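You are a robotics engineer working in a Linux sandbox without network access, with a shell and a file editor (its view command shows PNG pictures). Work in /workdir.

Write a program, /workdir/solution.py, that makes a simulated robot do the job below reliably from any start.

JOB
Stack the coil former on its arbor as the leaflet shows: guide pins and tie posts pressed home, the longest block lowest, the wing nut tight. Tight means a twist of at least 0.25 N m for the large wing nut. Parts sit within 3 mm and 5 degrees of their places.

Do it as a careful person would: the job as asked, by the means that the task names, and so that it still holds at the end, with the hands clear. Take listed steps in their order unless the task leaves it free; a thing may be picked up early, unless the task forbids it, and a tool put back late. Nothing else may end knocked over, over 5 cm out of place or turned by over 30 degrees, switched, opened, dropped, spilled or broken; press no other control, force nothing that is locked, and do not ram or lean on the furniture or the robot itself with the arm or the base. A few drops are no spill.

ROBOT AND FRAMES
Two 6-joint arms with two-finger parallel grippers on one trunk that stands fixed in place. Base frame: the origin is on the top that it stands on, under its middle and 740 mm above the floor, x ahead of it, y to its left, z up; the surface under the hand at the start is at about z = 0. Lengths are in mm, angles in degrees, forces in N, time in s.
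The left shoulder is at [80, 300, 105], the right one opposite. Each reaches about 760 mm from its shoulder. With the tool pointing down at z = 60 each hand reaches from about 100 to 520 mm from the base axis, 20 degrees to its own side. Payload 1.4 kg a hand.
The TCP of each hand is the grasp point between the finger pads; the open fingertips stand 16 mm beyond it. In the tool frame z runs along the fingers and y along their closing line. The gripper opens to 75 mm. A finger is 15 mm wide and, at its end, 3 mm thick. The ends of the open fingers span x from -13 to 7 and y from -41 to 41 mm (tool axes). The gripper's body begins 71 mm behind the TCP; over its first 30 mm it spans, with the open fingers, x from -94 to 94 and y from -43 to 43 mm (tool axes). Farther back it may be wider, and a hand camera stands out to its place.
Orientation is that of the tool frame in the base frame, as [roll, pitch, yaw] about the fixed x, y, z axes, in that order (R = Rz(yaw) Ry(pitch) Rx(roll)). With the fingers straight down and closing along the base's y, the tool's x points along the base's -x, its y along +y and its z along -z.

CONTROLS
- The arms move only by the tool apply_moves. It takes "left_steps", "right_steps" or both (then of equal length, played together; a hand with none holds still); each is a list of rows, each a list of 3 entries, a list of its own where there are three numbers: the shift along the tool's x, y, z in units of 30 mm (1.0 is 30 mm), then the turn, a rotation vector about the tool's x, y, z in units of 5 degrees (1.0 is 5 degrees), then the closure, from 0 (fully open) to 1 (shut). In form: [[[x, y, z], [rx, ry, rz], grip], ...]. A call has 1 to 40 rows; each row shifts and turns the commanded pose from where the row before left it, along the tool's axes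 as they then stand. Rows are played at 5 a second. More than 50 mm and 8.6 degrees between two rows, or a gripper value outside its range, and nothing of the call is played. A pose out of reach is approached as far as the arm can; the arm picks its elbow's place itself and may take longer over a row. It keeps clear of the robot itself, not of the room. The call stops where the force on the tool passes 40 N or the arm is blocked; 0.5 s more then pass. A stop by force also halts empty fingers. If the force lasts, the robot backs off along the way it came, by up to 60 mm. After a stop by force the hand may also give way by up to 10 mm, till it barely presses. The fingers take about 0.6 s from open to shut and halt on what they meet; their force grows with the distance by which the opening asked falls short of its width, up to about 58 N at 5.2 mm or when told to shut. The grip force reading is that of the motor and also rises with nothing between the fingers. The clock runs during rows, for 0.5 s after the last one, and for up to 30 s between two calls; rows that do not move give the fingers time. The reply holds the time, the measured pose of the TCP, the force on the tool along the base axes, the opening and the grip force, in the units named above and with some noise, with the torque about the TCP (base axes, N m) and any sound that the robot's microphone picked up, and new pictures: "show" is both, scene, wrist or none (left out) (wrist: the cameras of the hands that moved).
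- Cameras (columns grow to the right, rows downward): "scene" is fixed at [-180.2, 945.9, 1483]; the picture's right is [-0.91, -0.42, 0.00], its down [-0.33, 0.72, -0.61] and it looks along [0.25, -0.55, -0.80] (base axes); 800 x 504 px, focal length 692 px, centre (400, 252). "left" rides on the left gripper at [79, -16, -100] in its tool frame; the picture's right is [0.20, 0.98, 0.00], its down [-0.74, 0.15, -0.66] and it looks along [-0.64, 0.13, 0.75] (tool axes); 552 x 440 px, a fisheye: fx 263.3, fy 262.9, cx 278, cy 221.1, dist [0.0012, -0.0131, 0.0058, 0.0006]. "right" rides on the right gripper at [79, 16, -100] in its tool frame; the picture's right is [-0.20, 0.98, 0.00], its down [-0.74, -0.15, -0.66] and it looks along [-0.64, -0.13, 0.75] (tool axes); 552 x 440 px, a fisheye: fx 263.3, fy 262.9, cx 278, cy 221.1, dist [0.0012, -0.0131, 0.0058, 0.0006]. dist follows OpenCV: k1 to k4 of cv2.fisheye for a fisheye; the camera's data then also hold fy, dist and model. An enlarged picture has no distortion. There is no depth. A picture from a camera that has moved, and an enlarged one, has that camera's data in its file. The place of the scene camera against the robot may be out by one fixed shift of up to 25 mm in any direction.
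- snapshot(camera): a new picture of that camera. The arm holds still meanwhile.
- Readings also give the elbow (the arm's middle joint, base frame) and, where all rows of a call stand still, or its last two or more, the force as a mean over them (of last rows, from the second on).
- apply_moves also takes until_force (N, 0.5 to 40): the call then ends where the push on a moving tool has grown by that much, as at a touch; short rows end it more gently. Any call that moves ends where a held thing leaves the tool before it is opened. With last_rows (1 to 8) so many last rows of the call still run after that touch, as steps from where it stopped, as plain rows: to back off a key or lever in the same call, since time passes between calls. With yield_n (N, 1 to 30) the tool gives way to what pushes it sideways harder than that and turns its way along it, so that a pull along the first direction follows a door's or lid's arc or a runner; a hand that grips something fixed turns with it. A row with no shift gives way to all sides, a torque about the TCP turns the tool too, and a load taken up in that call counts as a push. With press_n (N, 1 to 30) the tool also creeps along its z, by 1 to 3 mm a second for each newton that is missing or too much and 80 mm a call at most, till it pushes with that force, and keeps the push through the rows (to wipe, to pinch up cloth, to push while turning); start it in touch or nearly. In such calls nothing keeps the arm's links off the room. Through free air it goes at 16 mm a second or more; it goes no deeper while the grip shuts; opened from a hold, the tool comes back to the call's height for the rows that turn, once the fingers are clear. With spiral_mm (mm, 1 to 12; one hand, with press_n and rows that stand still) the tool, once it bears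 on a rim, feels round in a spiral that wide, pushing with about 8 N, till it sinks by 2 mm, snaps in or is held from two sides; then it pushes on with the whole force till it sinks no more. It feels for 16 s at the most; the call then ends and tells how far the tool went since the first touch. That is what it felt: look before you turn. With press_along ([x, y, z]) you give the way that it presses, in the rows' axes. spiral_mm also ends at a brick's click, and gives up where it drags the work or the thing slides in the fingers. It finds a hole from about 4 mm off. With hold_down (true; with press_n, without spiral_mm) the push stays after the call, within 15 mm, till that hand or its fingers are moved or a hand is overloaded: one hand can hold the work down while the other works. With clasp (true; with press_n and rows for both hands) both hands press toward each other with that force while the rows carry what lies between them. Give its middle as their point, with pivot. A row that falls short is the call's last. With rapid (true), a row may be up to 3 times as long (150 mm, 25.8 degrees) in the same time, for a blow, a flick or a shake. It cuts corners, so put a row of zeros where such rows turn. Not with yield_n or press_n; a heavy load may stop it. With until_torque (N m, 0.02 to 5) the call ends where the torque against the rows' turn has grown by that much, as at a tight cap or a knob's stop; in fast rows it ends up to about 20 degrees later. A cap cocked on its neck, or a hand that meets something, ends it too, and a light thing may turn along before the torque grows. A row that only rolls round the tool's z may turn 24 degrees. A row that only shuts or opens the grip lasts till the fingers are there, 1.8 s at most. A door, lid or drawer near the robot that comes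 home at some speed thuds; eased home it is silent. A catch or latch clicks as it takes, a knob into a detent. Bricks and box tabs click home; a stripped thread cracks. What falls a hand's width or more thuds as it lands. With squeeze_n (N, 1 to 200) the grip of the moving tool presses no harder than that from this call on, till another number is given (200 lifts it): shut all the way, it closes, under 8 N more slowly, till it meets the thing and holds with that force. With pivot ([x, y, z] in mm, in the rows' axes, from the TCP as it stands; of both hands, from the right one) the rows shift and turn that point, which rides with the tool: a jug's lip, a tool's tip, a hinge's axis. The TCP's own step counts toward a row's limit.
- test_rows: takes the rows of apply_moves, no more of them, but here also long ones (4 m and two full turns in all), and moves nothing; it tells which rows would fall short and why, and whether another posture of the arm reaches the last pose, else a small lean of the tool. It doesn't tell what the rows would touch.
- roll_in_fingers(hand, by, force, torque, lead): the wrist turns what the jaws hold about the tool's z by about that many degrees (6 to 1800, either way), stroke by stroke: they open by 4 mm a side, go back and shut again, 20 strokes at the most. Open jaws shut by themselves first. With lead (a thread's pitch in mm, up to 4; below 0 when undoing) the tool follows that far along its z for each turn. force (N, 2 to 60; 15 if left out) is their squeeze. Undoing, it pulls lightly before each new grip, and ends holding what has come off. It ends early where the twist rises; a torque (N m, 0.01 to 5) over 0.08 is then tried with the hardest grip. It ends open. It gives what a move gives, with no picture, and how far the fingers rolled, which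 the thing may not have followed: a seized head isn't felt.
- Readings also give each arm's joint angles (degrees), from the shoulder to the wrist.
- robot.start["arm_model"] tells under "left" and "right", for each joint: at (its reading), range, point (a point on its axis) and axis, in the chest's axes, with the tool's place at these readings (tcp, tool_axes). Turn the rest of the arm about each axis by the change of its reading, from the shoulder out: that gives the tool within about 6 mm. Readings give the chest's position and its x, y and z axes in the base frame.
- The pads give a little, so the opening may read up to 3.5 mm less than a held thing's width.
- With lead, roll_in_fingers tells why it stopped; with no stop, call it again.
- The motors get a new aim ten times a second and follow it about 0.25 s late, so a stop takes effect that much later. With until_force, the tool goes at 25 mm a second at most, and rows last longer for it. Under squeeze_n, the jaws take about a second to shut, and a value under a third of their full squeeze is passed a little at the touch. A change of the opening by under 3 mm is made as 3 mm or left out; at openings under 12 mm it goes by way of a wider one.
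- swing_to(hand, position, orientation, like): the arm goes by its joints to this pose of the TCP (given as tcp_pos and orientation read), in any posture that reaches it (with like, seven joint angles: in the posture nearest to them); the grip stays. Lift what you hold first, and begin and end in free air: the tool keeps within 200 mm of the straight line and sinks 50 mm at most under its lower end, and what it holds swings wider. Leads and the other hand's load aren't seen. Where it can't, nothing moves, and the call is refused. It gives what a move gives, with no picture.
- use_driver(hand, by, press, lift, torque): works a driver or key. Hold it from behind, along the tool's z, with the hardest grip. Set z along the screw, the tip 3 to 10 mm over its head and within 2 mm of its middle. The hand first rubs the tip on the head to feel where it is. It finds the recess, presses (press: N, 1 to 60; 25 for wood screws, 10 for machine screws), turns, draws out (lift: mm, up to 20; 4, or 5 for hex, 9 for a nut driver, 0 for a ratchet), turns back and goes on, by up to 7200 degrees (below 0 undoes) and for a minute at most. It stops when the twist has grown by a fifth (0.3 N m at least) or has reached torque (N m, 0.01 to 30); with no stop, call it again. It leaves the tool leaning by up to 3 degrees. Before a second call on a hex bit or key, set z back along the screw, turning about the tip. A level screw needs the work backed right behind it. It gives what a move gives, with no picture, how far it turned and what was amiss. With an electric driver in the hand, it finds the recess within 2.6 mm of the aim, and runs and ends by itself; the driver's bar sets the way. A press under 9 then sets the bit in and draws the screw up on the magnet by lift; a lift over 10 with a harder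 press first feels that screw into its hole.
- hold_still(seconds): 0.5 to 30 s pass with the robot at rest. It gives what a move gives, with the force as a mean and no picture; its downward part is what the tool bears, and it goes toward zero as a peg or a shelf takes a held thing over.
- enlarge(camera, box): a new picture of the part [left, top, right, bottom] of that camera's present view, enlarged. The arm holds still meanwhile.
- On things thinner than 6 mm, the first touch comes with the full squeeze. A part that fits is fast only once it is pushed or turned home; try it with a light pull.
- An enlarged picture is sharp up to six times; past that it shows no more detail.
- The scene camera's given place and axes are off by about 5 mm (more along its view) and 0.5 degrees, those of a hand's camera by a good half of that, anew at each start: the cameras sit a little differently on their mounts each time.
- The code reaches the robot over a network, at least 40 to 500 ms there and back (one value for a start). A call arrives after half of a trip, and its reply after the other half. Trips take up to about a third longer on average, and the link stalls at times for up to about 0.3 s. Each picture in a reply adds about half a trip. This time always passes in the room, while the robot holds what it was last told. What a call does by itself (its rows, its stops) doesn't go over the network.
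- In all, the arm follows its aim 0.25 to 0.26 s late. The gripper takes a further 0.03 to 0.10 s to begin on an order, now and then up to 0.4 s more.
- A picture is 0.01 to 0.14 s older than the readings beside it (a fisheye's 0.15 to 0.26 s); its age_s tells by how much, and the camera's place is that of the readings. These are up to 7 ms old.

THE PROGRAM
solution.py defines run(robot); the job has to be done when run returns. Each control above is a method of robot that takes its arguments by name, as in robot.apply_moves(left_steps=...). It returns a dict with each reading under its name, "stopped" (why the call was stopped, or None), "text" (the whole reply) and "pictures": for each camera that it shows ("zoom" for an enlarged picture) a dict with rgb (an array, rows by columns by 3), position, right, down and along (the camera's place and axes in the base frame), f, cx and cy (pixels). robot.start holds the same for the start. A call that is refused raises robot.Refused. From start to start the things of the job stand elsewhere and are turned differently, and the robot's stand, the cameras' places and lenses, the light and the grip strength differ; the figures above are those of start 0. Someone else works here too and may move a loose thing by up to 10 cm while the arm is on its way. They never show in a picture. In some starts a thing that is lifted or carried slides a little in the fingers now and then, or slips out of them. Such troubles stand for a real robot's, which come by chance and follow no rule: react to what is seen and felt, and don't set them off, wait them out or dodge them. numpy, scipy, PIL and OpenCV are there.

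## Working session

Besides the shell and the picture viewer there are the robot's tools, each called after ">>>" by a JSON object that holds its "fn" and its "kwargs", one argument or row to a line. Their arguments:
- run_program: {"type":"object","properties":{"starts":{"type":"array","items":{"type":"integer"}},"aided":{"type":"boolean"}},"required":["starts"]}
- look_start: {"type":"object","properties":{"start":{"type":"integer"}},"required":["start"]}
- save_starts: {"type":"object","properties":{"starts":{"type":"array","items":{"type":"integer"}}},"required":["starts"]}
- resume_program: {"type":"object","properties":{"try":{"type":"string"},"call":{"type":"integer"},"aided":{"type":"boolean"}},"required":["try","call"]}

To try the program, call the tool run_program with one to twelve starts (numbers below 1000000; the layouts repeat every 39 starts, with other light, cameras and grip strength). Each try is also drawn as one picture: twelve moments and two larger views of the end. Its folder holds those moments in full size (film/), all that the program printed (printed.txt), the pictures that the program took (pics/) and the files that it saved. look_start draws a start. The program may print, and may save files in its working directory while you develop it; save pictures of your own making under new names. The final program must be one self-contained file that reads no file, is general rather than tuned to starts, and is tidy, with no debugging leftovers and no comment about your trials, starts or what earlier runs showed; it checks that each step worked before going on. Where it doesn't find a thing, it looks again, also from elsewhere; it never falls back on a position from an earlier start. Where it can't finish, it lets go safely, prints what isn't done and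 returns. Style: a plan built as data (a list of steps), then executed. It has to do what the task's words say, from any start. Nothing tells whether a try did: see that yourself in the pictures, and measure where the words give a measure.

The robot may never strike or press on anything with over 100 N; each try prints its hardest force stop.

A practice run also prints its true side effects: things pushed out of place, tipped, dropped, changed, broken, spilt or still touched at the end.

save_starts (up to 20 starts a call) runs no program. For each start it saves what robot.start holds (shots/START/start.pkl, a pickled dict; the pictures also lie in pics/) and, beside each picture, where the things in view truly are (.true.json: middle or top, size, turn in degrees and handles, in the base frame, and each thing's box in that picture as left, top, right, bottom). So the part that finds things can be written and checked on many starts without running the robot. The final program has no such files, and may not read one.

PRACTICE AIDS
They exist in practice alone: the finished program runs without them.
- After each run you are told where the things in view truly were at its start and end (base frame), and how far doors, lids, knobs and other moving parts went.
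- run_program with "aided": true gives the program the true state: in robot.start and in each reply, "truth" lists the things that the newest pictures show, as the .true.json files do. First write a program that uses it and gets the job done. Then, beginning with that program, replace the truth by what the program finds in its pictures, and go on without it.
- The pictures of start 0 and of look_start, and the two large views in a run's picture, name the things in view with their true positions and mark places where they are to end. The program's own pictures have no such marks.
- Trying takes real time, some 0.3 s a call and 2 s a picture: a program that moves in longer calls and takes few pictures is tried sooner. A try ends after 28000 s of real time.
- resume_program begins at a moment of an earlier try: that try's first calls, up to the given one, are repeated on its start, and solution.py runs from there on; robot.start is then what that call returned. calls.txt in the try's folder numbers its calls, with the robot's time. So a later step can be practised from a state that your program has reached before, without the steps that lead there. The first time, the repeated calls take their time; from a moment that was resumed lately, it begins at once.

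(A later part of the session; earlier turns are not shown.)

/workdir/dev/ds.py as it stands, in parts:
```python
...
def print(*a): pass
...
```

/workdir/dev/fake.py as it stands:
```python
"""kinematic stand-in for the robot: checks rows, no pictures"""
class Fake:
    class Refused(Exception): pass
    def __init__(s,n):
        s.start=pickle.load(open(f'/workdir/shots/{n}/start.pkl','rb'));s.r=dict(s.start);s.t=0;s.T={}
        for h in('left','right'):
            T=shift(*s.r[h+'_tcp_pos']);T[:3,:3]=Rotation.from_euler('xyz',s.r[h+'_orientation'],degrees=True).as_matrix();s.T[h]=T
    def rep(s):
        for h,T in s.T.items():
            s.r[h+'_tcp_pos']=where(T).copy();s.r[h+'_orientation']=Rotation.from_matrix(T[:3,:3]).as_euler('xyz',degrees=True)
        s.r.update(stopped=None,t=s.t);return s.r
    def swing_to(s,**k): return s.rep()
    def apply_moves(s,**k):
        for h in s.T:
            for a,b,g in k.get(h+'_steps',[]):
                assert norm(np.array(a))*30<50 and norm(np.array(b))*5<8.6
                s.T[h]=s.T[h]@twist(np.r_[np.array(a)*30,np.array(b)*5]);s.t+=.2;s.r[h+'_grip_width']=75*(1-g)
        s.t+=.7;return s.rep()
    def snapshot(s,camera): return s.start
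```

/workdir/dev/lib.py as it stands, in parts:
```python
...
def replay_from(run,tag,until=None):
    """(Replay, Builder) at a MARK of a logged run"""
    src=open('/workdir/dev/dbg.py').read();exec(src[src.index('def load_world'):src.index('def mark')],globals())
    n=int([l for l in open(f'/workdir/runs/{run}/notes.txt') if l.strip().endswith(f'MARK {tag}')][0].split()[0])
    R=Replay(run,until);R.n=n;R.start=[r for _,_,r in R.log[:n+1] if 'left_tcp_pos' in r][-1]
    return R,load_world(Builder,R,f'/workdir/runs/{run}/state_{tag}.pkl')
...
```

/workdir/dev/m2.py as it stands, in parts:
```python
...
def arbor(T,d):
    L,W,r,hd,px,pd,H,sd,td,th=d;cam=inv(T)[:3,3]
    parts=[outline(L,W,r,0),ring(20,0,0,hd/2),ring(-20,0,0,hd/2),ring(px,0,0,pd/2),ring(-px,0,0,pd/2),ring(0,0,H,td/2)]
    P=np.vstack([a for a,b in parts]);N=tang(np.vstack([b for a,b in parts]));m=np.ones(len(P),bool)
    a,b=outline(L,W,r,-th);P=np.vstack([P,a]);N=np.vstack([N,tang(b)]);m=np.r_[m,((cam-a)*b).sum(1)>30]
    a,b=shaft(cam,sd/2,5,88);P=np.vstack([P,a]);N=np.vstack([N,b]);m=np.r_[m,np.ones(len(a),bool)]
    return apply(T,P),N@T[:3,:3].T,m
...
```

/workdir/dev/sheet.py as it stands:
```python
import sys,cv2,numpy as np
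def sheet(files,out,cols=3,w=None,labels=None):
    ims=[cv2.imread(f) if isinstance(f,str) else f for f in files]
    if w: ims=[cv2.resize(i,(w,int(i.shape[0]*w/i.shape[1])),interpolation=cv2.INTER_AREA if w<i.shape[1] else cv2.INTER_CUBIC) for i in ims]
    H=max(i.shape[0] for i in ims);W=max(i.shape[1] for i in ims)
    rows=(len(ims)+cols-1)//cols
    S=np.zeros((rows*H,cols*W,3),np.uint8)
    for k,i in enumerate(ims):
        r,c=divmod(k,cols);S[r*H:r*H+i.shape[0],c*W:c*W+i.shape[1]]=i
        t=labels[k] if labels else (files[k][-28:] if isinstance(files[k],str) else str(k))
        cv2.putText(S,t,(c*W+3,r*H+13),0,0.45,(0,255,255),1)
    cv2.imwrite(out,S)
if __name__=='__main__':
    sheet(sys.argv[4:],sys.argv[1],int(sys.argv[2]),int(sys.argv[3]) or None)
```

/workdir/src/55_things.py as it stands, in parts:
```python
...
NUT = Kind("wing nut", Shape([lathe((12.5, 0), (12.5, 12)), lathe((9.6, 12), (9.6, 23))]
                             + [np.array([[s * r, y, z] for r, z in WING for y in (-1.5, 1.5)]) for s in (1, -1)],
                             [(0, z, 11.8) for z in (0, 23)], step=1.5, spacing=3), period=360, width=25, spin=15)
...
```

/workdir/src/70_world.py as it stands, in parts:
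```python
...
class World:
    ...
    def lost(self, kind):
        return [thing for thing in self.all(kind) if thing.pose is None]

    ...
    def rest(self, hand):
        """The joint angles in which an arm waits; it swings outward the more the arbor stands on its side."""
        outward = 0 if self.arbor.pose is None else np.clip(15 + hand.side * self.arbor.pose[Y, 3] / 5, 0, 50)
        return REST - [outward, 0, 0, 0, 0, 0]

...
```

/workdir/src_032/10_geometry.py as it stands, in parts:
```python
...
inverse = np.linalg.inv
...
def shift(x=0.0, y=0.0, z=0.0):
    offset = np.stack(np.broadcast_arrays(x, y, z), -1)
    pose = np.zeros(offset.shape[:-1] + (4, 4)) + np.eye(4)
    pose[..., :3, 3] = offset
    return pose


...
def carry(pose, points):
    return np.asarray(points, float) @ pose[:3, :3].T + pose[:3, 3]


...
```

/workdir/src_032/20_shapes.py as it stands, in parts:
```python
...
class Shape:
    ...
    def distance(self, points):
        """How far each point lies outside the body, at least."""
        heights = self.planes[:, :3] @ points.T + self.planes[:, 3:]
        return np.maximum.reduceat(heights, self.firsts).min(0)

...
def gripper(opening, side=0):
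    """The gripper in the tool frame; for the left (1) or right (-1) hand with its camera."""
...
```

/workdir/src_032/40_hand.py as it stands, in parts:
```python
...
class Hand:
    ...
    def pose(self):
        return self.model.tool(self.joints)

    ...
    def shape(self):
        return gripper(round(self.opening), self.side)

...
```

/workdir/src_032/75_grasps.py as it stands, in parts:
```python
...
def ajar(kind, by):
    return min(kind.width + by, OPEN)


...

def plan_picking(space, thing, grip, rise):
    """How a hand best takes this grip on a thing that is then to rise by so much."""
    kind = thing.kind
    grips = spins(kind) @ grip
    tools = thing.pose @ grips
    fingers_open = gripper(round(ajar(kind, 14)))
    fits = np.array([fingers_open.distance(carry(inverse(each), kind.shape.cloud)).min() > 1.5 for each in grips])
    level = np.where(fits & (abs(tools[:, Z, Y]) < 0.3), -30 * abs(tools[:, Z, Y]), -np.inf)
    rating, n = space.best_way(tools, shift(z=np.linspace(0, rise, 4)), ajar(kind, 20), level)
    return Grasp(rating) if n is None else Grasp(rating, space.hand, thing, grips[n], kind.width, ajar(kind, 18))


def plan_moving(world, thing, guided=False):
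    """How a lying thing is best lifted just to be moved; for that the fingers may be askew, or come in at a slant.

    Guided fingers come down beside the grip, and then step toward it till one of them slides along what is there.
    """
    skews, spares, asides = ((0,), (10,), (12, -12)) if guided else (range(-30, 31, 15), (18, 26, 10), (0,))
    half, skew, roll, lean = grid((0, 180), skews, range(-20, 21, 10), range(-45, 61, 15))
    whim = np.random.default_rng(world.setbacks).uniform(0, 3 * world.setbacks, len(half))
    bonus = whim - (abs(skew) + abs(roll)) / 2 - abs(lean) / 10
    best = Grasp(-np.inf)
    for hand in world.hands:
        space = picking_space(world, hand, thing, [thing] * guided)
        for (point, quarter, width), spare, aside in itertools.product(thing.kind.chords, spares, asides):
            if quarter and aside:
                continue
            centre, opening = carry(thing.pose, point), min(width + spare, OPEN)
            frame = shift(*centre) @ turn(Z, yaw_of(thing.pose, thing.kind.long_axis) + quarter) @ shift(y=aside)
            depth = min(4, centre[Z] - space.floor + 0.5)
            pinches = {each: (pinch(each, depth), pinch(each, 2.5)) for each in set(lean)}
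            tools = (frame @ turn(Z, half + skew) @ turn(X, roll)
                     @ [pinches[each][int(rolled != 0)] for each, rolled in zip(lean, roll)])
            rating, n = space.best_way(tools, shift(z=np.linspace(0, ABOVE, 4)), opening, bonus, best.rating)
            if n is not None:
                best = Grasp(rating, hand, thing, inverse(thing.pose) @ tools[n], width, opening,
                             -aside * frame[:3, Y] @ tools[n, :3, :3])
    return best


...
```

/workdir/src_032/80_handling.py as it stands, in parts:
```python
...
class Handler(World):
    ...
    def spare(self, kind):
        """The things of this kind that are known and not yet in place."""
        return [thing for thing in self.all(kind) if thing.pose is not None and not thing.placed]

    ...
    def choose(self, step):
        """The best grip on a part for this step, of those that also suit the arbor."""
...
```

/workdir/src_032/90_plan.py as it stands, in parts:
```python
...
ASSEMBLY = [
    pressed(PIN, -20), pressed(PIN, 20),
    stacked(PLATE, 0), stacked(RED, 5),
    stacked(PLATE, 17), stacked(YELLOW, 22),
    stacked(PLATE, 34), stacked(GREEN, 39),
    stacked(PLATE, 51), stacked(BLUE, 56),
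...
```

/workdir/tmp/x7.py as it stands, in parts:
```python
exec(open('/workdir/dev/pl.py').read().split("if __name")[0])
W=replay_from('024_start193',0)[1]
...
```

```bash
cd /workdir; cat dev/pl.py; cat tmp/worlds | tr '\n' ' '; sed -n 80,140p dev/lib.py; cat dev/ent.py
```

```text
"""planning test of all steps with teleporting hands: pl.py layout-or-run ..."""
exec(open('/workdir/dev/lib.py').read());exec(open('/workdir/dev/fake.py').read())
OUT=[]
def seize(s,g):
    g.hand.held,g.hand.hold,g.hand.opening=g.thing,inverse(g.grip),g.width-1.5;OUT.append(g.hand.name[0]+str(round(g.rating))+'G'*any(g.sidestep));return g.hand
def put_down(s,h,p): h.held.pose=p;h.held=None;OUT[-1]='*'+OUT[-1]+'>'
def shove(s,g):
    T=g.thing.pose@g.grip;M=g.shove;g.thing.pose=M@g.thing.pose;OUT.append(f'<shove {g.hand.name[0]}{g.rating:.0f} {where(M).round()} tilt {np.degrees(np.arccos(-T[2,2])):.0f}>')
Handler.shove=shove;Handler.seize=seize;Handler.put_down=put_down;Handler.lift=lambda *a:0;Hand.line=lambda *a,**k:0
def test(W,name):
    OUT.clear();t0=time.process_time()
    for h in W.hands: h.joints=W.rest(h)
    for k,st in enumerate(PLAN[:-1]):
        if any(st is c for c in CLEARING):
            n=len(OUT)
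            try: st.action(W,st)
            except Setback as e: OUT.append(f'[c{e}]');W.hands[0].held=W.hands[1].held=None
            if len(OUT)>n: OUT.append(st.kind.name[:3]+' ')
            continue
        try: h,p=W.fetch(st);thing=h.held;OUT.append((f'^{p.low-st.home:.0f}' if p.low-st.home>20 else '')+' ')
        except Setback as e: OUT.append(f'[{e}] ');thing=(W.spare(st.kind)+W.lost(st.kind))[0]
        for h in W.hands: h.held=None
        thing.pose=W.arbor.pose@shift(st.x,0,st.home);thing.placed=True
    try: h,T=W.plan_turning(W.all(NUT)[0],PLAN[-1]);OUT.append(f'turn {h.name[0]}{yaw_of(T,Y):.0f}/{np.degrees(np.arccos(-T[2,2])):.0f}')
    except Setback as e: OUT.append(f' [{e}]')
    print(name[-3:],''.join(OUT),f'({time.process_time()-t0:.0f}s)',flush=True)
if __name__=='__main__':
  for a in sys.argv[1:]:
    try: W=replay_from(a,0)[1] if '_' in a else truth_world(int(a))
    except Exception as e: print(a,repr(e)[:60]);continue
    test(W,a)
024_start195 022_start157 022_start158 022_start159 022_start160 022_start161 022_start162 022_start163 022_start164 022_start165 022_start166 022_start167 023_start168 027_start208 023_start170 027_start210 023_start172 023_start173 027_start213 021_start136 021_start137 021_start138 021_start139 027_start218 027_start219 023_start181 027_start222 023_start184 027_start224 027_start225 027_start226 027_start227 024_start189 024_start190 027_start230 024_start192 024_start193 027_start233    return view.pose[:3,:3]@d
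def on_plane(view,px,z):
    d=ray(view,px);return view.eye+d*(z-view.eye[2])/d[2]
def triangulate(obs):
    A=[];b=[]
    for v,px in obs:
        d=ray(v,px);P=np.eye(3)-np.outer(d,d);A.append(P);b.append(P@v.eye)
    return np.linalg.lstsq(np.vstack(A),np.concatenate(b),rcond=None)[0]
def run_views(run,ns=None):
    """views of a logged run with its final calibration, by call number; things from world.pkl"""
    D=pickle.load(open(f'/workdir/runs/{run}/world.pkl','rb'));R=Replay(run);H={n:Hand(R,n) for n in('left','right')};V={}
    for h,e in zip(H.values(),D['errors']): h.model.errors=e
    for n,(nm,a,r) in enumerate(R.log):
        if nm in('apply_moves','swing_to'):
            h=H[a['hand'] if nm=='swing_to' else 'left' if 'left_steps' in a else 'right']
            if nm=='swing_to': h.aim=backward(h.reading,h.side)
            else:
                T=forward(h.aim,h.side)
                for s,w,g in a[h.name+'_steps']: T=T@twist(np.r_[np.array(s)*30,np.array(w)*5])
                h.aim=backward(T,h.side)
            if not isinstance(r,str): h.take(r)
        elif nm in('snapshot','enlarge') and (ns is None or n in ns):
            V[n]=View(H[a['camera']],list(with_rgb(run,n,r)['pictures'].values())[0])
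    return V,D['things']
def truth_world(n):
    """a World from the saved truth; the arbor's place is only guessed"""
    w=Builder(Fake(n));T=[]
    for f in glob.glob(f'/workdir/shots/{n}/pics/*.true.json'):
        for t in json.load(open(f))['things']:
            if not any(o['name']==t['name'] and norm(np.subtract(o['centre'],t['centre']))<4 for o in T): T.append(t)
    K={'cheek':PLATE,'red':RED,'yellow':YELLOW,'green':GREEN,'blue':BLUE,'white':WHITE,'guide':PIN,'brass':POST,'large':NUT}
    w.things.remove(w.all(UNSEEN)[0]);w.floor=10.
    for t in T:
        k=K.get(t['name'].split()[0]);c=t['centre']
        if k is None or not w.lost(k): continue
        P=shift(c[0],c[1])@turn(Z,t['yaw']-90*(k in(NUT,POST)))@k.rests[int(k is NUT and t['tilt']<95)]
        w.lost(k)[0].pose=shift(c[0],c[1],5) if k is PIN else P
        if k is PLATE: w.things.append(Thing(RIBS,P))
    a,b=[where(t.pose) for t in w.all(PIN)];w.all(PIN_BLOCK)[0].pose=shift(*((a+b)/2)[:2])@turn(Z,np.degrees(np.arctan2(*(a-b)[1::-1])))
    c=np.mean([where(t.pose) for t in w.all(PLATE)],0);pts=np.vstack([carry(P,s.cloud) for s,P,_ in w.bodies()])
    def gap(x,y): return min(ARBOR.shape.distance(carry(inverse(shift(x,y,10)@turn(Z,90)),pts*[1,1,0])).min(),POST_BLOCK.shape.distance(carry(inverse(shift(x-105,y-55)@turn(Z,90)),pts*[1,1,0])).min(),20)-abs(y-c[1]+295)*.05-abs(x-385)*.05
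    x,y=max(((x,y) for x in(285,335,385) for y in c[1]-np.arange(250,345,10)),key=lambda p:gap(*p))
    w.arbor.pose=shift(x,y,BASE_TOP)@turn(Z,90);w.all(POST_BLOCK)[0].pose=shift(x-105,y-55)@turn(Z,90);w.bench=BENCH+[x,y]
    w.things.append(Thing(LEAFLET,shift(x+192,y)@turn(Y,30)))
    return w
def trace(run,a,b):
    """aim less place of each joint after each call"""
    L=load_log(run);aim={}
    for n,(nm,k,r) in enumerate(L[:b+1]):
        if isinstance(r,str) or nm not in('apply_moves','swing_to'): continue
        name=k.get('hand') or ('left' if 'left_steps' in k else 'right');side=1 if name=='left' else -1
        P=shift(*r[name+'_tcp_pos']);P[:3,:3]=Rotation.from_euler('xyz',r[name+'_orientation'],degrees=True).as_matrix()
        if nm=='swing_to':
            T=shift(*k['position']);T[:3,:3]=Rotation.from_euler('xyz',k['orientation'],degrees=True).as_matrix()
        else:
            T=aim[name]
            for s,w,g in k[name+'_steps']: T=T@twist(np.r_[np.array(s)*30,np.array(w)*5])
        aim[name]=T;q=backward(P,side)
        if n>=a: print(n,name[0],len(k.get(name+'_steps',[])),'q',q.round(1),'lag',(backward(T,side)-q).round(1),'z',round(P[2,3],1),'F',np.round(r[name+'_ft_force']),'w',r[name+'_grip_width'],(r['stopped'] or '')[:40])
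def replay_from(run,tag,until=None):
    """(Replay, Builder) at a MARK of a logged run"""
"""dips per step: ent.py RUNPREFIX"""
import glob,re,sys,numpy as np,collections
for f in sorted(glob.glob(f'/workdir/runs/{sys.argv[1]}_*/notes.txt')):
    out=''
    for l in open(f):
        if 'MARK' in l: out+=' |'+l.split()[-1]+':'
        m=re.search(r'dip (\S+) (\S+) \[([^\]]*)\]',l)
        if m and float(m[2])>0:
            v=np.array(m[3].split(),float);rim=float(m[1])
            out+=(f'({v[0]:.1f},{v[1]:.1f})' if rim else '+') if v[2]<rim-(6 if rim else 2.5) else '.'
        if ' rub ' in l: out+='r'
        if 'STOPPED' in l: out+='!'
    print(f.split('/')[-2][-3:],re.sub(r'[.r]{14,}',lambda m:f'<{len(m[0])}>',out))
```

```bash
cd /workdir; export OMP_NUM_THREADS=1; cat > tmp/pn.py <<'E'
"""nut-only planning: rating of choose with the old and the new finger check"""
src=open('/workdir/dev/pl.py').read().split("if __name__")[0];exec(src)
code=open('/workdir/src/75_grasps.py').read()
i=code.index('def plan_picking');j=code.index('def plan_moving')
for a in sys.argv[1:]:
    try: W=replay_from(a,0)[1]
    except Exception as e: print(a,repr(e)[:60]);continue
    for h in W.hands: h.joints=W.rest(h)
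    for st in ASSEMBLY[:15]:
        t=(W.spare(st.kind)+W.lost(st.kind))[0];t.pose=W.arbor.pose@shift(st.x,0,st.home);t.placed=True
    out=[]
    for by in (14,4):
        exec(re.sub(r'gripper\(round\(ajar\(kind, \d+\)\)\)',f'gripper(round(ajar(kind, {by})))',code[i:j]))
        g=W.choose(ASSEMBLY[15])
        out.append((round(g.rating,1),g.hand and g.hand.name[0],g.hand and round(gripper(29).distance(carry(inverse(g.grip),NUT.shape.cloud)).min(),1)))
    print(a,int(a[-3:])%39,out,flush=True)
E
(python tmp/pn.py $(head -19 tmp/worlds) > tmp/pn1.txt 2>&1 & python tmp/pn.py $(tail -n +20 tmp/worlds) > tmp/pn2.txt 2>&1; wait); cat tmp/pn1.txt tmp/pn2.txt | sed 's/np.float64//g'
```

```text
024_start195 0 [((13.2), 'r', (-0.6)), ((-10.1), 'l', (2.0))]
022_start157 1 [(-inf, None, None), (-inf, None, None)]
022_start158 2 [((-21.0), 'r', (0.2)), (-inf, None, None)]
022_start159 3 [(-inf, None, None), (-inf, None, None)]
022_start160 4 [((-2.4), 'l', (2.0)), ((-2.4), 'l', (2.0))]
022_start161 5 [(-inf, None, None), (-inf, None, None)]
022_start162 6 [((2.1), 'l', (2.0)), ((2.1), 'l', (2.0))]
022_start163 7 [((9.2), 'r', (1.3)), ((-13.4), 'r', (2.0))]
022_start164 8 [((7.8), 'l', (-0.6)), ((2.2), 'l', (2.0))]
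022_start165 9 [((19.4), 'l', (1.0)), ((11.4), 'l', (2.0))]
022_start166 10 [(-inf, None, None), (-inf, None, None)]
022_start167 11 [((14.9), 'r', (-0.6)), (-inf, None, None)]
023_start168 12 [(-inf, None, None), (-inf, None, None)]
027_start208 13 [((-7.3), 'r', (0.6)), (-inf, None, None)]
023_start170 14 [((14.3), 'l', (0.6)), ((-13.6), 'l', (2.0))]
027_start210 15 [((1.0), 'l', (0.2)), ((-6.3), 'r', (2.0))]
023_start172 16 [((15.4), 'l', (-0.6)), ((-16.8), 'r', (2.0))]
023_start173 17 [((14.6), 'l', (0.2)), ((-10.0), 'l', (2.0))]
027_start213 18 [((5.1), 'r', (0.6)), ((-22.8), 'r', (2.0))]
021_start136 19 [((-11.2), 'r', (0.3)), ((-22.0), 'l', (2.0))]
021_start137 20 [(-inf, None, None), (-inf, None, None)]
021_start138 21 [((16.0), 'r', (-0.6)), ((-6.7), 'l', (2.0))]
021_start139 22 [((9.6), 'r', (0.2)), (-inf, None, None)]
027_start218 23 [(-inf, None, None), (-inf, None, None)]
027_start219 24 [((5.5), 'l', (0.6)), (-inf, None, None)]
023_start181 25 [((14.0), 'l', (-0.6)), ((-4.7), 'l', (2.0))]
027_start222 27 [((13.8), 'r', (-0.6)), ((-8.3), 'l', (2.0))]
023_start184 28 [((-1.3), 'l', (1.3)), ((-4.8), 'l', (2.0))]
027_start224 29 [(-inf, None, None), (-inf, None, None)]
027_start225 30 [((12.2), 'r', (-0.6)), ((-7.8), 'l', (2.0))]
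027_start226 31 [(-inf, None, None), (-inf, None, None)]
027_start227 32 [((-5.7), 'r', (-0.6)), (-inf, None, None)]
024_start189 FileNotFoundError(2, 'No such file or directory')
024_start190 34 [((13.6), 'l', (-0.6)), (-inf, None, None)]
027_start230 35 [((11.4), 'l', (2.0)), ((11.4), 'l', (2.0))]
024_start192 36 [((9.6), 'r', (-0.6)), ((-6.5), 'l', (2.0))]
024_start193 37 [((9.8), 'r', (0.2)), ((-16.1), 'r', (2.0))]
027_start233 38 [((14.1), 'l', (0.2)), ((-20.2), 'l', (2.0))]
```

```bash
cd /workdir; python dev/ent.py 032 | sed 's/([-0-9.,]*)/o/g'; grep -n "dip\|sight_load\|rub\|MARK" runs/032_start399/notes.txt | awk '/MARK/{m++} {print}' | sed -n 1,5p; cat dev/dbg.py
```

```text
390  |0:..r |1:..r |c: |2:o.o |3:oo |4:oo |5:.oo |6:oo |7:.oo |8:.o |9:.oo |10:.oo |11:.oo |12:oo |13:+ |14:.r |15:...o |16:!
391  |0:. |1:.r |c: |2:oo |3:oo |4:oo |5:oo |6:oo |7:oo |8:.oo |9:oo |10:.oo |11:oo |12:oo |13:+r |14:.r |15:.o |16:!!
392  |0:..r |1:. |c:! |2:..oo |3:..oo |4:oo |5:..oo |6:.o |7:oo |8:..oo |9:!.oo |10:oo |11:oo |12:!oo |13:.+r..r.r.r |14:.r |15:o |16:!!
394  |0:..r..r..r |1:.r |c: |2:oo |3:oo |4:.oo |5:oo |6:oo |7:oo |8:..oo |9:oo |10:oo |11:oo |12:oo |13:+ |14:+ |15:!o |16:!!
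395  |0:.r |1:.r |c: |2:oo |3:.oo |4:oo |5:oo |6:.oo |7:.oo |8:oo |9:!oo |10:oo |11:.oo |12:!.oo |13:+ |14:.r |15:.o |16:!
396  |0:..r |1:. |c: |2:.oo |3:!oo |4:oo |5:oo |6:!oo |7:oo |8:oo |9:oo |10:oo |11:.oo |12:oo |13:. |14:. |15:o |16:!!!!
398  |0:.+ |1:..r |c: |2:oo |3:oo |4:oo |5:oo |6:....roo |7:oo |8:....r....ro |9:..oo |10:oo |11:.oo |12:oo |13:+ |14:..r..r |15:!
399  |0:.r |1:. |c: |2:oo |3:.oo |4:oo |5:....r....r..oo |6:<37>oo |7:<29>o |8:oo |9:.oo |10:oo |11:oo |12:oo |13:+ |14:+ |15:o |16:!
401  |0:.r |1:..r |c: |2:oo |3:oo |4:oo |5:....ro |6:oo |7:oo |8:..oo |9:oo |10:oo |11:.oo |12:oo |13:+ |14:..r..r+ |15:....r |16:!!
409  |0:. |1:. |c: |2:oo |3:oo |4:!.oo |5:oo |6:.oo |7:.oo |8:.oo |9:.oo |10:oo |11:.oo |12:oo |13:+ |14:.+ |15:!!o |16:!!!
410  |0:.r |1:.r |c: |2:oo |3:oo |4:oo |5:oo |6:oo |7:.oo |8:..oo |9:.oo |10:oo |11:..oo |12:oo |13:+ |14:+ |15:o |16:!!
411  |0:.r |1:. |c: |2:oo |3:oo |4:.oo |5:<24>oo |6:.oo |7:oo |8:oo |9:oo |10:oo |11:.oo |12:.oo |13:+ |14:.. |15:o |16:!
1:56 128s MARK 0
7:67 158s   dip 0 5 [ 1.  -0.5 -1.2 -0.2 -0.5 -0.1] F 3.0
9:69 158s   rub 3
12:77 177s MARK 1
18:89 209s   dip 0 5 [ 0.2  0.1 -2.5  0.1 -0.5 -0.2] F 2.6

# ---- dev tracing
def _wrap(cls,name,after):
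    f=getattr(cls,name)
    def g(s,*a,**k):
        r=f(s,*a,**k);after(s,r,*a,**k);return r
    setattr(cls,name,g)
def _lean(g): return round(float(np.degrees(np.arccos(np.clip(-g[2,2],-1,1)))*np.sign(-g[2,0] or 1)))
_wrap(Handler,'choose',lambda s,r,st:r.hand and print('choose',st.kind.name,r.hand.name,round(r.rating),'lean',_lean(r.grip),where(r.grip).round(),'at',r.thing.middle.round()))
_wrap(Handler,'put_down',lambda s,r,h,p:print('put down at',where(p).round()))
_wrap(Handler,'shove',lambda s,r,g:print('shoved',g.thing.kind.name,g.thing.middle.round()))
SEAT=[np.eye(4)]
_mo=Handler.move_out
def _move_out(s,g,*a):
    if g.hand: T=g.thing.pose@g.grip;print('move out',g.thing.kind.name,g.hand.name,round(g.rating),'at',g.thing.middle.round(),'w',g.width,g.opening,'side',np.round(g.sidestep),'tilt',round(np.degrees(np.arccos(np.clip(-T[2,2],-1,1)))),'roll',round(np.degrees(np.arcsin(T[2,1]))),'skew',round(np.degrees(np.arcsin(min(1,abs(T[:3,1]@g.thing.pose[:3,g.thing.kind.long_axis]))))))
    _mo(s,g,*a)
Handler.move_out=_move_out
_rub=rub
def rub(h,seat,r): print('  rub',r);_rub(h,seat,r)
_dip=dip
def dip(h,seat,rim,depth,sway):
    _dip(h,seat,rim,depth,sway);print('  dip',rim,depth,untwist(inverse(seat)@h.load).round(1),'F',h.force[2])
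_fo=Hand.follow
def _follow(s,path,pace=TRAVEL,free=True,strain=0.0,**o):
    try: _fo(s,path,pace,free,strain,**o)
    finally:
        if s.closure==1 and not s.held: print('  torque',s.torque,'yaw',yaw_of(s.pose,Y).round(1),'w',s.opening,'F',s.force.round())
Hand.follow=_follow
def _fetched(s,r,st): SEAT[0]=r[1].seat;print('placing',round(r[1].rating),'low',r[1].low)
_wrap(Handler,'fetch',_fetched)
_fit=fit;LAST=[]
def fit(*a,**k):
    F=_fit(*a,**k);LAST.append((a[0],F));return F
def _sup(shape): return round(float(max([F.support for sh,F in LAST if sh is shape],default=0)),2)
_sl=Handler.sight_load
def _sight_load(s,h,watched=False):
    old=h.hold;sh=h.held.kind.shape;LAST.clear()
    try: _sl(s,h,watched)
    finally: print('  load',_sup(sh),untwist(h.hold@inverse(old)).round(1),'w',h.opening,*(('at',untwist(inverse(SEAT[0])@h.pose@h.hold).round(1),'F',h.force[2]) if watched else ()))
Handler.sight_load=_sight_load
_la=Handler.look_again
def _look_again(s,h,t):
    old=t.pose;LAST.clear()
    try: _la(s,h,t)
    finally: print('  again',_sup(t.kind.shape),t.pose is not None and untwist(inverse(old)@t.pose).round(1))
Handler.look_again=_look_again
_ss=Builder.sight_seated
def _sight_seated(s,t,seat,*a,**k):
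    LAST.clear()
    try: return _ss(s,t,seat,*a,**k)
    finally: print('  seated',_sup(t.kind.shape),t.pose is not None and untwist(inverse(seat)@t.pose).round(1))
Builder.sight_seated=_sight_seated
_co=carry_out
def carry_out(b,st):
    k=[s is st for s in ASSEMBLY]
    if True in k: mark(b,str(k.index(True)))
    elif st is CLEARING[0]: mark(b,'c')
    _co(b,st)
def save_world(w,name='world.pkl'):
    pickle.dump(dict(things=[(t.kind.name,t.pose) for t in w.things],placed=[t.placed for t in w.things],errors=[h.model.errors for h in w.hands],
      sightings=[w.calibration.sightings[h] for h in w.hands],floor=w.floor,bench=w.bench,last_seen=w.last_seen,
      hands=[dict(aim=h.aim,joints=h.joints,extra_trail=h.extra_trail,closure=h.closure,balance=h.balance,mount=h.model.mount,hold=h.hold,held=h.held and w.things.index(h.held),first=dict(h.first_picture,rgb=h.first_picture['rgb']*0)) for h in w.hands]),open(name,'wb'))
def load_world(cls,robot,path):
    D=pickle.load(open(path,'rb'));K={k.name:k for k in globals().values() if isinstance(k,Kind)}
    st=dict(robot.start);st['pictures']={n:dict(d['first'],rgb=d['first']['rgb']+1) for n,d in zip(('left','right'),D['hands'])};robot.start=st
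    w=cls(robot);w.things=[Thing(K[k],p,pl) for (k,p),pl in zip(D['things'],D['placed'])];w.arbor=w.calibration.arbor=w.things[0];w.floor=D['floor'];w.bench=D['bench'];w.last_seen=D.get('last_seen')
    for h,d,e,s in zip(w.hands,D['hands'],D['errors'],D['sightings']):
        h.model.errors=e;h.model.mount=d['mount'];w.calibration.sightings[h]=s;h.held=d['held'] and w.things[d['held']]
        for k in('aim','joints','extra_trail','closure','balance','hold'): setattr(h,k,d.get(k,getattr(h,k)))
    return w
def mark(w,tag):
    save_world(w,f'state_{tag}.pkl');save_world(w);print('MARK',tag)
```

```bash
cd /workdir; for f in runs/02[4-9]_*/notes.txt runs/03*_*/notes.txt; do grep -A6 "choose wing nut" $f | grep -v "^--" | awk -v r=$(basename $(dirname $f)) '/choose wing/{c=$0;n=0} /load/&&n==0{print r, c, "=>", $0; n=1} /Setback/&&n==0{print r,c,"=>",$0;n=1}' | sed 's/choose wing nut//; s/ at \[[^]]*\]//; s/  */ /g'; done | cut -c1-170
```

```text
024_start191 667 1401s left 15 lean -60 [ 0. 11. 9.] => 677 1424s load 0.75 [ 0.3 0.5 -1.9 0.9 0.4 -1.7] w 24.0
027_start208 283 704s right -7 lean -60 [ 6. 10. 9.] => 290 724s load 0.83 [-0.8 -0.1 -0.9 -0.7 -1.4 1.1] w 23.2
027_start210 431 987s left 1 lean -50 [-3. 10. 10.] => 438 1011s load 0.55 [ 1.5 -0.4 -2.6 -1.4 8.4 -0.8] w 22.5
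027_start213 498 1135s right 5 lean -60 [-6. 10. 9.] => 505 1154s load 0.44 [ 0.7 0.3 -3. -0.3 2.2 0.8] w 22.4
027_start219 283 891s left 6 lean -60 [-6. 10. 9.] => 290 915s load 0.74 [ 0.2 0.2 -1.8 -0.6 -0.2 -0.1] w 22.9
027_start224 259 608s left 14 lean 90 [-3. 10. 3.] => 266 632s load 0.87 [-4.1 0.4 1. 0.2 -0.5 -2.3] w 22.6
027_start225 270 685s right 12 lean 90 [-3. 10. 3.] => 278 708s load 0.81 [-4.6 0.1 0. 1. 3.8 -2. ] w 22.7
027_start226 347 832s left 17 lean 90 [ 0. 10. 3.] => 354 858s load 0.68 [-3.8 0.5 -0.8 -0.7 -3.9 6.2] w 23.8
027_start226 373 924s right 14 lean -50 [ 3. 10. 10.] => 380 951s load 0.58 [4.8 2.4 4.6 1. 2. 3.2] w 22.7
027_start227 239 643s right -6 lean 90 [ 3. 10. 3.] => 247 671s load 0.86 [-3.4 -0.1 2.9 0. 1.9 1.4] w 22.6
027_start230 275 570s left 12 lean -60 [ 0. 11. 9.] => 283 589s load 0.73 [-1.6 0.3 -0.8 0.1 0.1 -0.6] w 23.9
027_start230 293 618s right 16 lean -60 [ 6. 10. 9.] => 300 641s load 0.78 [ 0.4 -0.8 -0.6 -3.5 -0.5 3.1] w 22.4
027_start233 409 931s right 14 lean 90 [-3. 10. 3.] => 418 956s load 0.81 [-3.7 0.2 2.1 1. 0.7 -2.7] w 22.8
029_start237 258 595s right 7 lean -70 [-6. 10. 7.] => 264 608s load 0.8 [ 0.9 0.1 -2. 0.8 0.3 -0.2] w 23.0
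029_start241 287 671s right 10 lean -60 [-3. 11. 9.] => 294 689s load 0.69 [ 0. -1.4 -0.8 -4.7 5. 2. ] w 22.6
029_start244 285 688s right 3 lean -60 [-6. 10. 9.] => 292 708s load 0.77 [ 0.4 0. -1.4 -0. 0.2 0.4] w 23.2
029_start246 250 662s left 14 lean 90 [-3. 10. 3.] => 258 685s load 0.92 [-4.5 0.5 1.3 -0.2 3.7 -1.7] w 22.6
029_start248 264 624s left 16 lean -60 [-6. 10. 9.] => 271 643s load 0.71 [ 0.2 1.2 -1.1 2.6 1.3 -2.2] w 22.4
029_start251 223 520s left 15 lean -60 [-6. 10. 9.] => 230 539s load 0.75 [ 0.3 1.2 -1.8 2.6 1.5 -2. ] w 22.4
029_start258 452 1407s left 8 lean -60 [-6. 10. 9.] => 459 1428s load 0.8 [ 1.1 0.2 -1.6 -0.2 0.2 -0. ] w 23.1
029_start267 258 602s left -11 lean -60 [-6. 10. 9.] => 266 623s load 0.73 [ 0.4 1.7 -1.6 7.9 2.8 -3.7] w 22.5
029_start268 233 548s left 14 lean 90 [-3. 10. 3.] => 240 564s load 0.87 [-4.6 0.3 0.8 -0.1 2.5 -1.8] w 22.5
029_start270 221 505s right 12 lean -60 [ 6. 10. 9.] => 228 527s load 0.72 [ 0.5 -0. -0.6 -0.2 -0.1 -0.7] w 23.0
029_start271 271 689s right 10 lean -60 [-6. 10. 9.] => 278 706s load 0.74 [-0.2 1.7 -1.9 7.7 -0.1 -4. ] w 22.5
030_start285 191 576s left 18 lean 90 [ 0. 10. 3.] => 194 586s Setback: the wing nut is no longer where it was.
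030_start285 197 594s left 19 lean 90 [-3. 10. 3.] => 203 615s load 0.75 [-4.4 0.3 1.1 -0. 6.9 -2. ] w 22.6
030_start306 155 383s right 2 lean -60 [-3. 11. 9.] => 163 402s load 0.79 [ 2.2 -0.1 -2. -0.4 0.7 -0.2] w 23.1
030_start309 177 482s right 11 lean -60 [ 6. 10. 9.] => 184 500s load 0.77 [-0.2 0.2 0.4 0. 0.5 -0.3] w 23.2
030_start310 174 486s right 10 lean -60 [-6. 10. 9.] => 181 506s load 0.73 [-0.1 0.1 -0.2 -0.1 -0.1 -0.5] w 23.2
030_start311 183 485s right 15 lean 90 [-3. 10. 3.] => 190 502s load 0.74 [-4.7 1.2 1.8 7.1 4.9 -1.2] w 22.4
030_start349 199 561s right 10 lean -60 [-6. 10. 9.] => 206 581s load 0.7 [ 0.3 0.1 -1. -0. -0.2 -0.5] w 23.0
032_start390 461 1097s right 14 lean 90 [-3. 10. 3.] => 469 1118s load 0.85 [-3.3 -0.2 -1.4 0.6 2.7 -5.3] w 24.5
032_start390 485 1169s left 19 lean -50 [-3. 10. 10.] => 492 1192s load 0.69 [ 1.6 -0.9 0.4 -2.8 2.4 2.2] w 22.3
032_start391 458 1037s left 12 lean 90 [-3. 10. 3.] => 465 1056s load 0.85 [-4.6 0.5 -0.5 -0.2 3.8 -1.9] w 22.5
032_start392 511 1377s right 14 lean 90 [ 3. 10. 3.] => 518 1399s load 0.77 [-4. -0.1 1.2 -0.1 1.2 1.8] w 22.6
032_start394 410 1109s left -3 lean -60 [ 0. 11. 9.] => 418 1132s Setback: the left arm was stopped: stopped in row 7 (left hand): the held thing left the tool; the comma
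032_start394 421 1137s left 0 lean -60 [ 6. 10. 9.] => 427 1157s load 0.76 [ 0.1 -0.9 0.8 -6.8 1.1 3.2] w 22.2
032_start395 462 1035s right 1 lean 90 [ 3. 10. 3.] => 468 1049s load 0.84 [-5.1 0.2 -2.3 0.1 6.4 2.6] w 23.8
032_start396 455 1066s left 0 lean -60 [ 0. 11. 9.] => 458 1074s Setback: the wing nut lies otherwise than it did.
032_start396 458 1074s left 3 lean -50 [ 3. 10. 10.] => 464 1086s load 0.59 [ 0.4 0.4 -0.5 0.5 8.3 1.1] w 22.6
032_start398 480 1080s left 8 lean 90 [-3. 10. 3.] => 488 1102s load 0.39 [ 0. -0. 0. -0. 0. 0.] w 24.1
032_start398 1009 3559s right 28 lean 35 [ 5. 3. 19.] => 1012 3577s Setback: the wing nut is no longer where it was.
032_start399 701 1718s left 19 lean 90 [ 0. 10. 3.] => 704 1732s Setback: the wing nut lies otherwise than it did.
032_start399 704 1732s left 21 lean 90 [ 0. 10. 3.] => 710 1746s load 0.93 [-1.4 0.5 -0.2 -0.3 -0.9 0.9] w 24.0
032_start401 408 948s right 15 lean 90 [ 3. 10. 3.] => 415 966s load 0.82 [-4.8 -0. 0.4 -0.1 3.2 1.8] w 22.6
032_start409 460 997s right -12 lean 100 [-5. 10. 2.] => 467 1021s load 0.72 [-1.9 -0.3 -1.5 -3.6 9.7 1.4] w 22.7
032_start409 474 1036s right -9 lean 100 [ 5. 10. 2.] => 481 1056s load 0.86 [-3.3 0.2 -0.9 0.1 9.3 0.5] w 22.4
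032_start409 485 1073s left 6 lean -60 [ 6. 10. 9.] => 492 1097s load 0.68 [ 1.3 -0.8 -1.7 -4.1 1.9 2. ] w 22.4
032_start409 499 1112s right 0 lean 20 [ 3. -2. 19.] => 505 1130s load 0.65 [-0.1 -0.4 1.2 -1.5 -0.6 1. ] w 22.4
032_start410 418 919s left 13 lean 90 [ 3. 10. 3.] => 426 938s load 0.9 [-4.3 0.1 0.6 -0.9 2.7 2.6] w 22.6
032_start411 507 1147s right 16 lean 90 [-3. 10. 3.] => 514 1166s load 0.77 [-5. -0.1 -3. -0.2 8. -1.6] w 24.0
032_start411 519 1186s right 11 lean -60 [-6. 10. 9.] => 526 1205s load 0.78 [ 0.2 0.1 -1.9 -0.2 0.1 -0.3] w 23.2
```

```bash
cd /workdir; awk '/MARK 6/{p=1} /MARK 7/{p=0} p' runs/032_start399/notes.txt | sed 's/  */ /g' | cut -c1-150 | head -48; echo; awk '/MARK 5/{p=1} /MARK 6/{p=0} p' runs/032_start411/notes.txt | sed 's/  */ /g' | cut -c1-150 | head -30; echo;  awk '/MARK 0/{p=1} /MARK 1/{p=0} p' runs/032_start394/notes.txt | sed 's/  */ /g' | cut -c1-150 | head -24
```

```text
230 574s MARK 6
230 574s choose plate right 10 lean 40 [ 9. 0. 15.] at [502. 55. 16.]
233 587s again 0.93 [ 1.8 -4.1 2.9 0.1 -0.1 -0.3]
238 596s load 0.85 [-0.3 0.1 -0.2 -0.5 0.2 -0.5] w 55.2
238 596s placing 13 low 34
242 606s load 0.9 [-0.2 0.1 -0.4 -0.3 0.6 0.2] w 55.2 at [ -1.9 3.8 142.9 0.8 0.6 0.3] F 0.39
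243 610s dip 120.0 11 [ 0.3 1.4 120.1 -1.4 -1.5 -0.3] F 4.9
244 612s dip 120.0 -2.5 [ -0.2 1. 124.6 -0.7 -0.5 0.2] F 1.4
246 612s load 0.86 [ 0. -0.1 0.2 0.2 0.2 0. ] w 55.2 at [ -0.5 1.1 124.2 -0.8 -0.4 0. ] F 1.4
247 616s dip 120.0 11 [ -0.2 2. 119.6 -1.4 -1.3 -0.4] F 5.0
248 619s dip 120.0 11 [ 0.4 1.3 119.5 -1.6 -1.2 -0. ] F 3.9
249 621s dip 120.0 -2.5 [ -0.5 1.2 124.4 -0.6 -0.5 0. ] F 0.3
251 621s load 0.88 [-0.2 -0. 0.1 -0. 0.7 0. ] w 55.2 at [ -0.7 1.1 124.3 -0.6 0.2 -0. ] F 0.3
252 626s dip 120.0 11 [ -0.1 2.1 119.7 -1.1 -0.9 -0.3] F 4.3
252 626s rub 3
255 638s dip 120.0 11 [ -0.5 0.5 114.3 -1.1 -0.6 -0.1] F 0.4
256 640s dip 120.0 -2.5 [ -0.5 1.6 122.6 -0.2 -0.2 -0.1] F 1.0
258 640s load 0.9 [ 0. 0. -0.3 0.1 1. 0.1] w 55.2 at [ -0.3 1.4 122.9 -0.2 0.8 -0.3] F 1.0
259 644s dip 120.0 11 [ 0.1 3.8 119.4 -1. -1. -0.4] F 4.7
260 647s dip 120.0 11 [ 0.1 1.1 119.3 -1.1 -1.4 0.2] F 5.3
261 649s dip 120.0 -2.5 [ -0.9 2.4 123.8 -0.1 -0.4 -0.1] F 0.8
263 649s load 0.84 [-0.1 0. 0.3 -0.1 0.3 -0. ] w 55.2 at [ -1.1 2.5 124.4 -0.1 -0.1 -0.1] F 0.8
264 653s dip 120.0 11 [ 0. 1.5 120.1 -1.2 -1.1 -0.3] F 3.3
264 653s rub 3
267 665s dip 120.0 11 [ -0.6 1.2 120.1 -1.2 -1.5 0.1] F 4.3
268 667s dip 120.0 -2.5 [ -1.9 2.3 124. -0.3 -0.5 -0.2] F 1.0
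270 667s load 0.84 [-0.1 -0. 0.1 0. 0.4 0.1] w 55.2 at [ -2.1 2.5 124. -0.2 -0.1 -0.3] F 1.0
271 671s dip 120.0 11 [ -1. 2.3 119.7 -1.5 -1.1 -0.1] F 5.1
271 671s Setback: the plate does not go on.
273 672s load 0.87 [-0.2 0.1 0.1 0.1 0. -0.2] w 55.2
273 672s placing 15 low 34
278 685s load 0.87 [ 1.1 -0.1 -1.2 -0.2 0.3 0.2] w 54.8 at [ -1.4 1.1 143.9 0.1 -0.1 -0.1] F -1.57
279 689s dip 120.0 11 [ 0.6 2.7 119.2 -1.5 -1.2 -0. ] F 4.5
280 691s dip 120.0 -2.5 [ -0.5 2.2 122.7 -0.5 -0.5 0.2] F 0.5
282 691s load 0.93 [-0.8 -0. 0.5 0.3 0.7 -0. ] w 54.8 at [ -0.7 1.9 122.5 -0.7 0.2 -0. ] F 0.5
283 696s dip 120.0 11 [ -0.6 1.9 119.2 -1.3 -1.2 -0.3] F 4.9
284 699s dip 120.0 11 [ 0.5 1.5 119. -1.4 -1.4 -0.1] F 4.5
285 701s dip 120.0 -2.5 [ -1.1 1.8 122.7 -0.4 -0.2 0.1] F 0.3
287 701s load 0.95 [ 0.9 0.1 0.1 -0.1 0.7 0.2] w 54.8 at [ -1.6 1.2 123.2 -0.3 0.5 0. ] F 0.3
288 705s dip 120.0 11 [ -0.5 2.7 119.5 -1. -1.1 -0.3] F 4.1
288 705s rub 3
291 717s dip 120.0 11 [ -0.6 1.2 119.5 -1.1 -1.4 -0.1] F 3.1
292 719s dip 120.0 -2.5 [ -1.5 1.6 123.5 -0.2 -0.2 -0.3] F 0.7
294 719s load 0.9 [-0.1 -0.1 0.7 0.1 0.7 -0.1] w 54.8 at [ -2.2 1.8 123.7 -0.4 0.5 -0.3] F 0.7
295 723s dip 120.0 11 [ -0.2 1.8 119.4 -1.4 -0.9 -0.4] F 4.2
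296 726s dip 120.0 11 [ 0.9 2.5 119.3 -1.5 -1.2 0.2] F 3.6
297 728s dip 120.0 -2.5 [ -0.7 3.6 124.2 -0.2 -0.2 -0.1] F 0.7
299 728s load 0.95 [-0.1 0. -0.2 0.1 0.7 0.2] w 54.8 at [ -0.7 3.4 124.1 -0.1 0.5 -0.3] F 0.7

180 428s MARK 5
180 428s choose yellow block right 16 lean 30 [-4. 0. 19.] at [ 203. -399. 5.]
183 439s again 1.0 [-3.7 -0. 1.5 -0.3 0.2 -0.1]
187 447s load 0.98 [ 0.8 0.2 -0.9 0.1 0.2 0.1] w 39.2
187 447s placing 9 low 25
191 456s load 0.96 [-0. -0.2 -0.8 -0. 0.6 0.2] w 39.2 at [ 0. 0.6 144. 0.2 0.6 -0.4] F -2.33
192 460s dip 120.0 11 [ 0.1 2. 119.1 -0.9 -0.9 -0.2] F 4.0
193 462s dip 120.0 -2.5 [ 0.1 0.3 124. -0.5 -0.1 0.2] F 0.2
195 462s load 0.96 [ 0.5 0.2 -0.7 -0.1 -0.2 -0.1] w 39.2 at [ 0.2 -0.4 124.9 -0.5 -0.3 0.3] F 0.2
196 467s dip 120.0 11 [ 0.3 1.3 120.1 -1.3 -1. 0.1] F 3.8
197 469s dip 120.0 11 [ 0. 1.8 119.8 -1.1 -0.8 0. ] F 4.8
198 471s dip 120.0 -2.5 [ 0.4 1.8 123.3 0. -0.2 0.1] F 0.7
200 471s load 0.96 [-0.4 -0.2 0.2 0.4 0.1 0.2] w 39.2 at [ 0.6 2.1 122.9 -0.1 -0.2 -0.3] F 0.7
201 476s dip 120.0 11 [ -0.4 2.6 119.9 -0.7 -0.8 -0.1] F 4.8
201 476s rub 3
204 487s dip 120.0 11 [ -0.2 2.4 119.8 -1.2 -0.8 0. ] F 4.4
205 489s dip 120.0 -2.5 [ 0.1 1. 125.2 -0.4 -0.4 -0. ] F 1.1
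207 489s load 0.95 [ 0.2 0.1 0.2 -0.4 -0.1 -0.3] w 39.2 at [ 0.4 1.2 125.9 -0.2 -0.5 0.4] F 1.1
208 493s dip 120.0 11 [ -0.9 1.9 120.3 -1. -0.8 -0.1] F 4.0
209 496s dip 120.0 11 [ -0.3 1.9 120.3 -1.4 -0.8 0.3] F 4.0
210 497s dip 120.0 -2.5 [ -1.1 0.7 125.8 -0.4 -0.3 -0. ] F 1.0
212 497s load 0.95 [ 0.2 0.1 -0.5 0. 0. -0. ] w 39.2 at [ -0.9 0.9 125.5 -0.4 -0.3 -0. ] F 1.0
213 502s dip 120.0 11 [ -0.3 1.9 119.8 -1. -1. 0.2] F 3.8
213 502s rub 3
216 513s dip 120.0 11 [ -0.6 2.3 120.1 -1.4 -0.8 -0.2] F 2.9
217 515s dip 120.0 -2.5 [ -0.8 1.2 124.4 -0.4 -0.2 0.1] F 0.2
219 515s load 0.95 [-0.6 -0.2 0.6 0.3 0.1 0.2] w 39.2 at [ -0.8 1. 124.3 -0.5 -0.1 -0.2] F 0.2
220 519s dip 120.0 11 [ -0.8 2.8 120.7 -1.2 -1.1 -0.1] F 4.3
220 519s Setback: the yellow block does not go on.
221 519s load 0.94 [-0. 0.2 0.9 -0. -0.4 -0.3] w 39.2

79 212s MARK 0
79 212s choose guide pin right 13 lean 50 [-3. 12. 93.] at [ 415. -296. 57.]
81 220s again 0.8 [-5.8 -0.9 0.7 1.5 0.6 0. ]
85 228s load 0.92 [-1. -0. -1.1 0. -3.8 0. ] w 4.8
85 228s placing 12 low -10.0
89 241s load 0.9 [-0.5 0.2 -2. 0. 0.6 -0.2] w 4.8 at [-0.5 -1.1 28.8 0.2 0.3 0.2] F 1.0
90 246s dip 0 5 [ 0.5 -0.2 -1. -0.2 0.1 -0.2] F 2.7
92 246s load 0.79 [-1.1 0.3 0.1 -0.3 -1. 0.2] w 4.8 at [ 1.4 -2.5 -0.7 -1.1 -0.5 -0.2] F 2.7
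93 252s dip 0 5 [ 1.3 -2.6 -1.4 -0.4 -0.2 -0. ] F 2.8
95 252s load 0.87 [-2.7 -0. -2.8 -0.1 0.2 0.2] w 4.8 at [ 1. -2.3 2.4 -0.2 -0.3 -0.1] F 2.8
95 252s rub 3
99 263s load 0.79 [-0.7 0.3 0.3 0.1 -0.5 -0.2] w 4.8 at [ 1.5 -3.1 1.3 -0.4 -0.1 -0.1] F 0.5
100 269s dip 0 5 [ 1.2 -4.3 2. -1. -0.1 0.3] F 3.6
102 269s load 0.72 [ 1.1 -0.2 -0.1 -0.1 1.1 0.3] w 4.8 at [ 1. -2. 0.7 0. -0.1 0.2] F 3.6
103 275s dip 0 5 [ 1.8 -2.8 0. -0.3 -0.3 -0.3] F 6.3
105 275s load 0.74 [-0.9 0.1 -0.3 -0. -0.1 0. ] w 4.8 at [ 1.4 -2.7 0.9 -0.4 -0.4 -0.3] F 6.3
105 275s rub 3
109 287s load 0.74 [-1.5 0.1 -1. 0. -0.1 0.1] w 4.8 at [ 1.8 -2.8 1.4 -0.2 -0.2 -0.2] F 2.4
110 293s dip 0 5 [-2.4 -9.3 6.7 -2.3 0.4 -0. ] F 4.6
112 293s load 0.91 [ 2.6 -0.4 1.8 0.1 4.7 0.1] w 4.8 at [-4.3 -2.6 2.5 2.2 1.6 -0.3] F 4.6
113 299s dip 0 5 [-0.9 -7.1 2.7 -1.4 0.4 -0.1] F 5.0
115 299s load 0.87 [ 0.8 -0.2 1.5 0.1 -0.3 0.1] w 4.8 at [-2.1 -8.1 0.9 -1.6 0.3 -0.2] F 5.0
115 299s rub 3
119 312s load 0.76 [ 2.5 0.3 0. 0.1 -2.2 -0.3] w 4.8 at [ 0.1 -0.4 -3.9 -1.5 -0.3 -0.4] F 0.2
```

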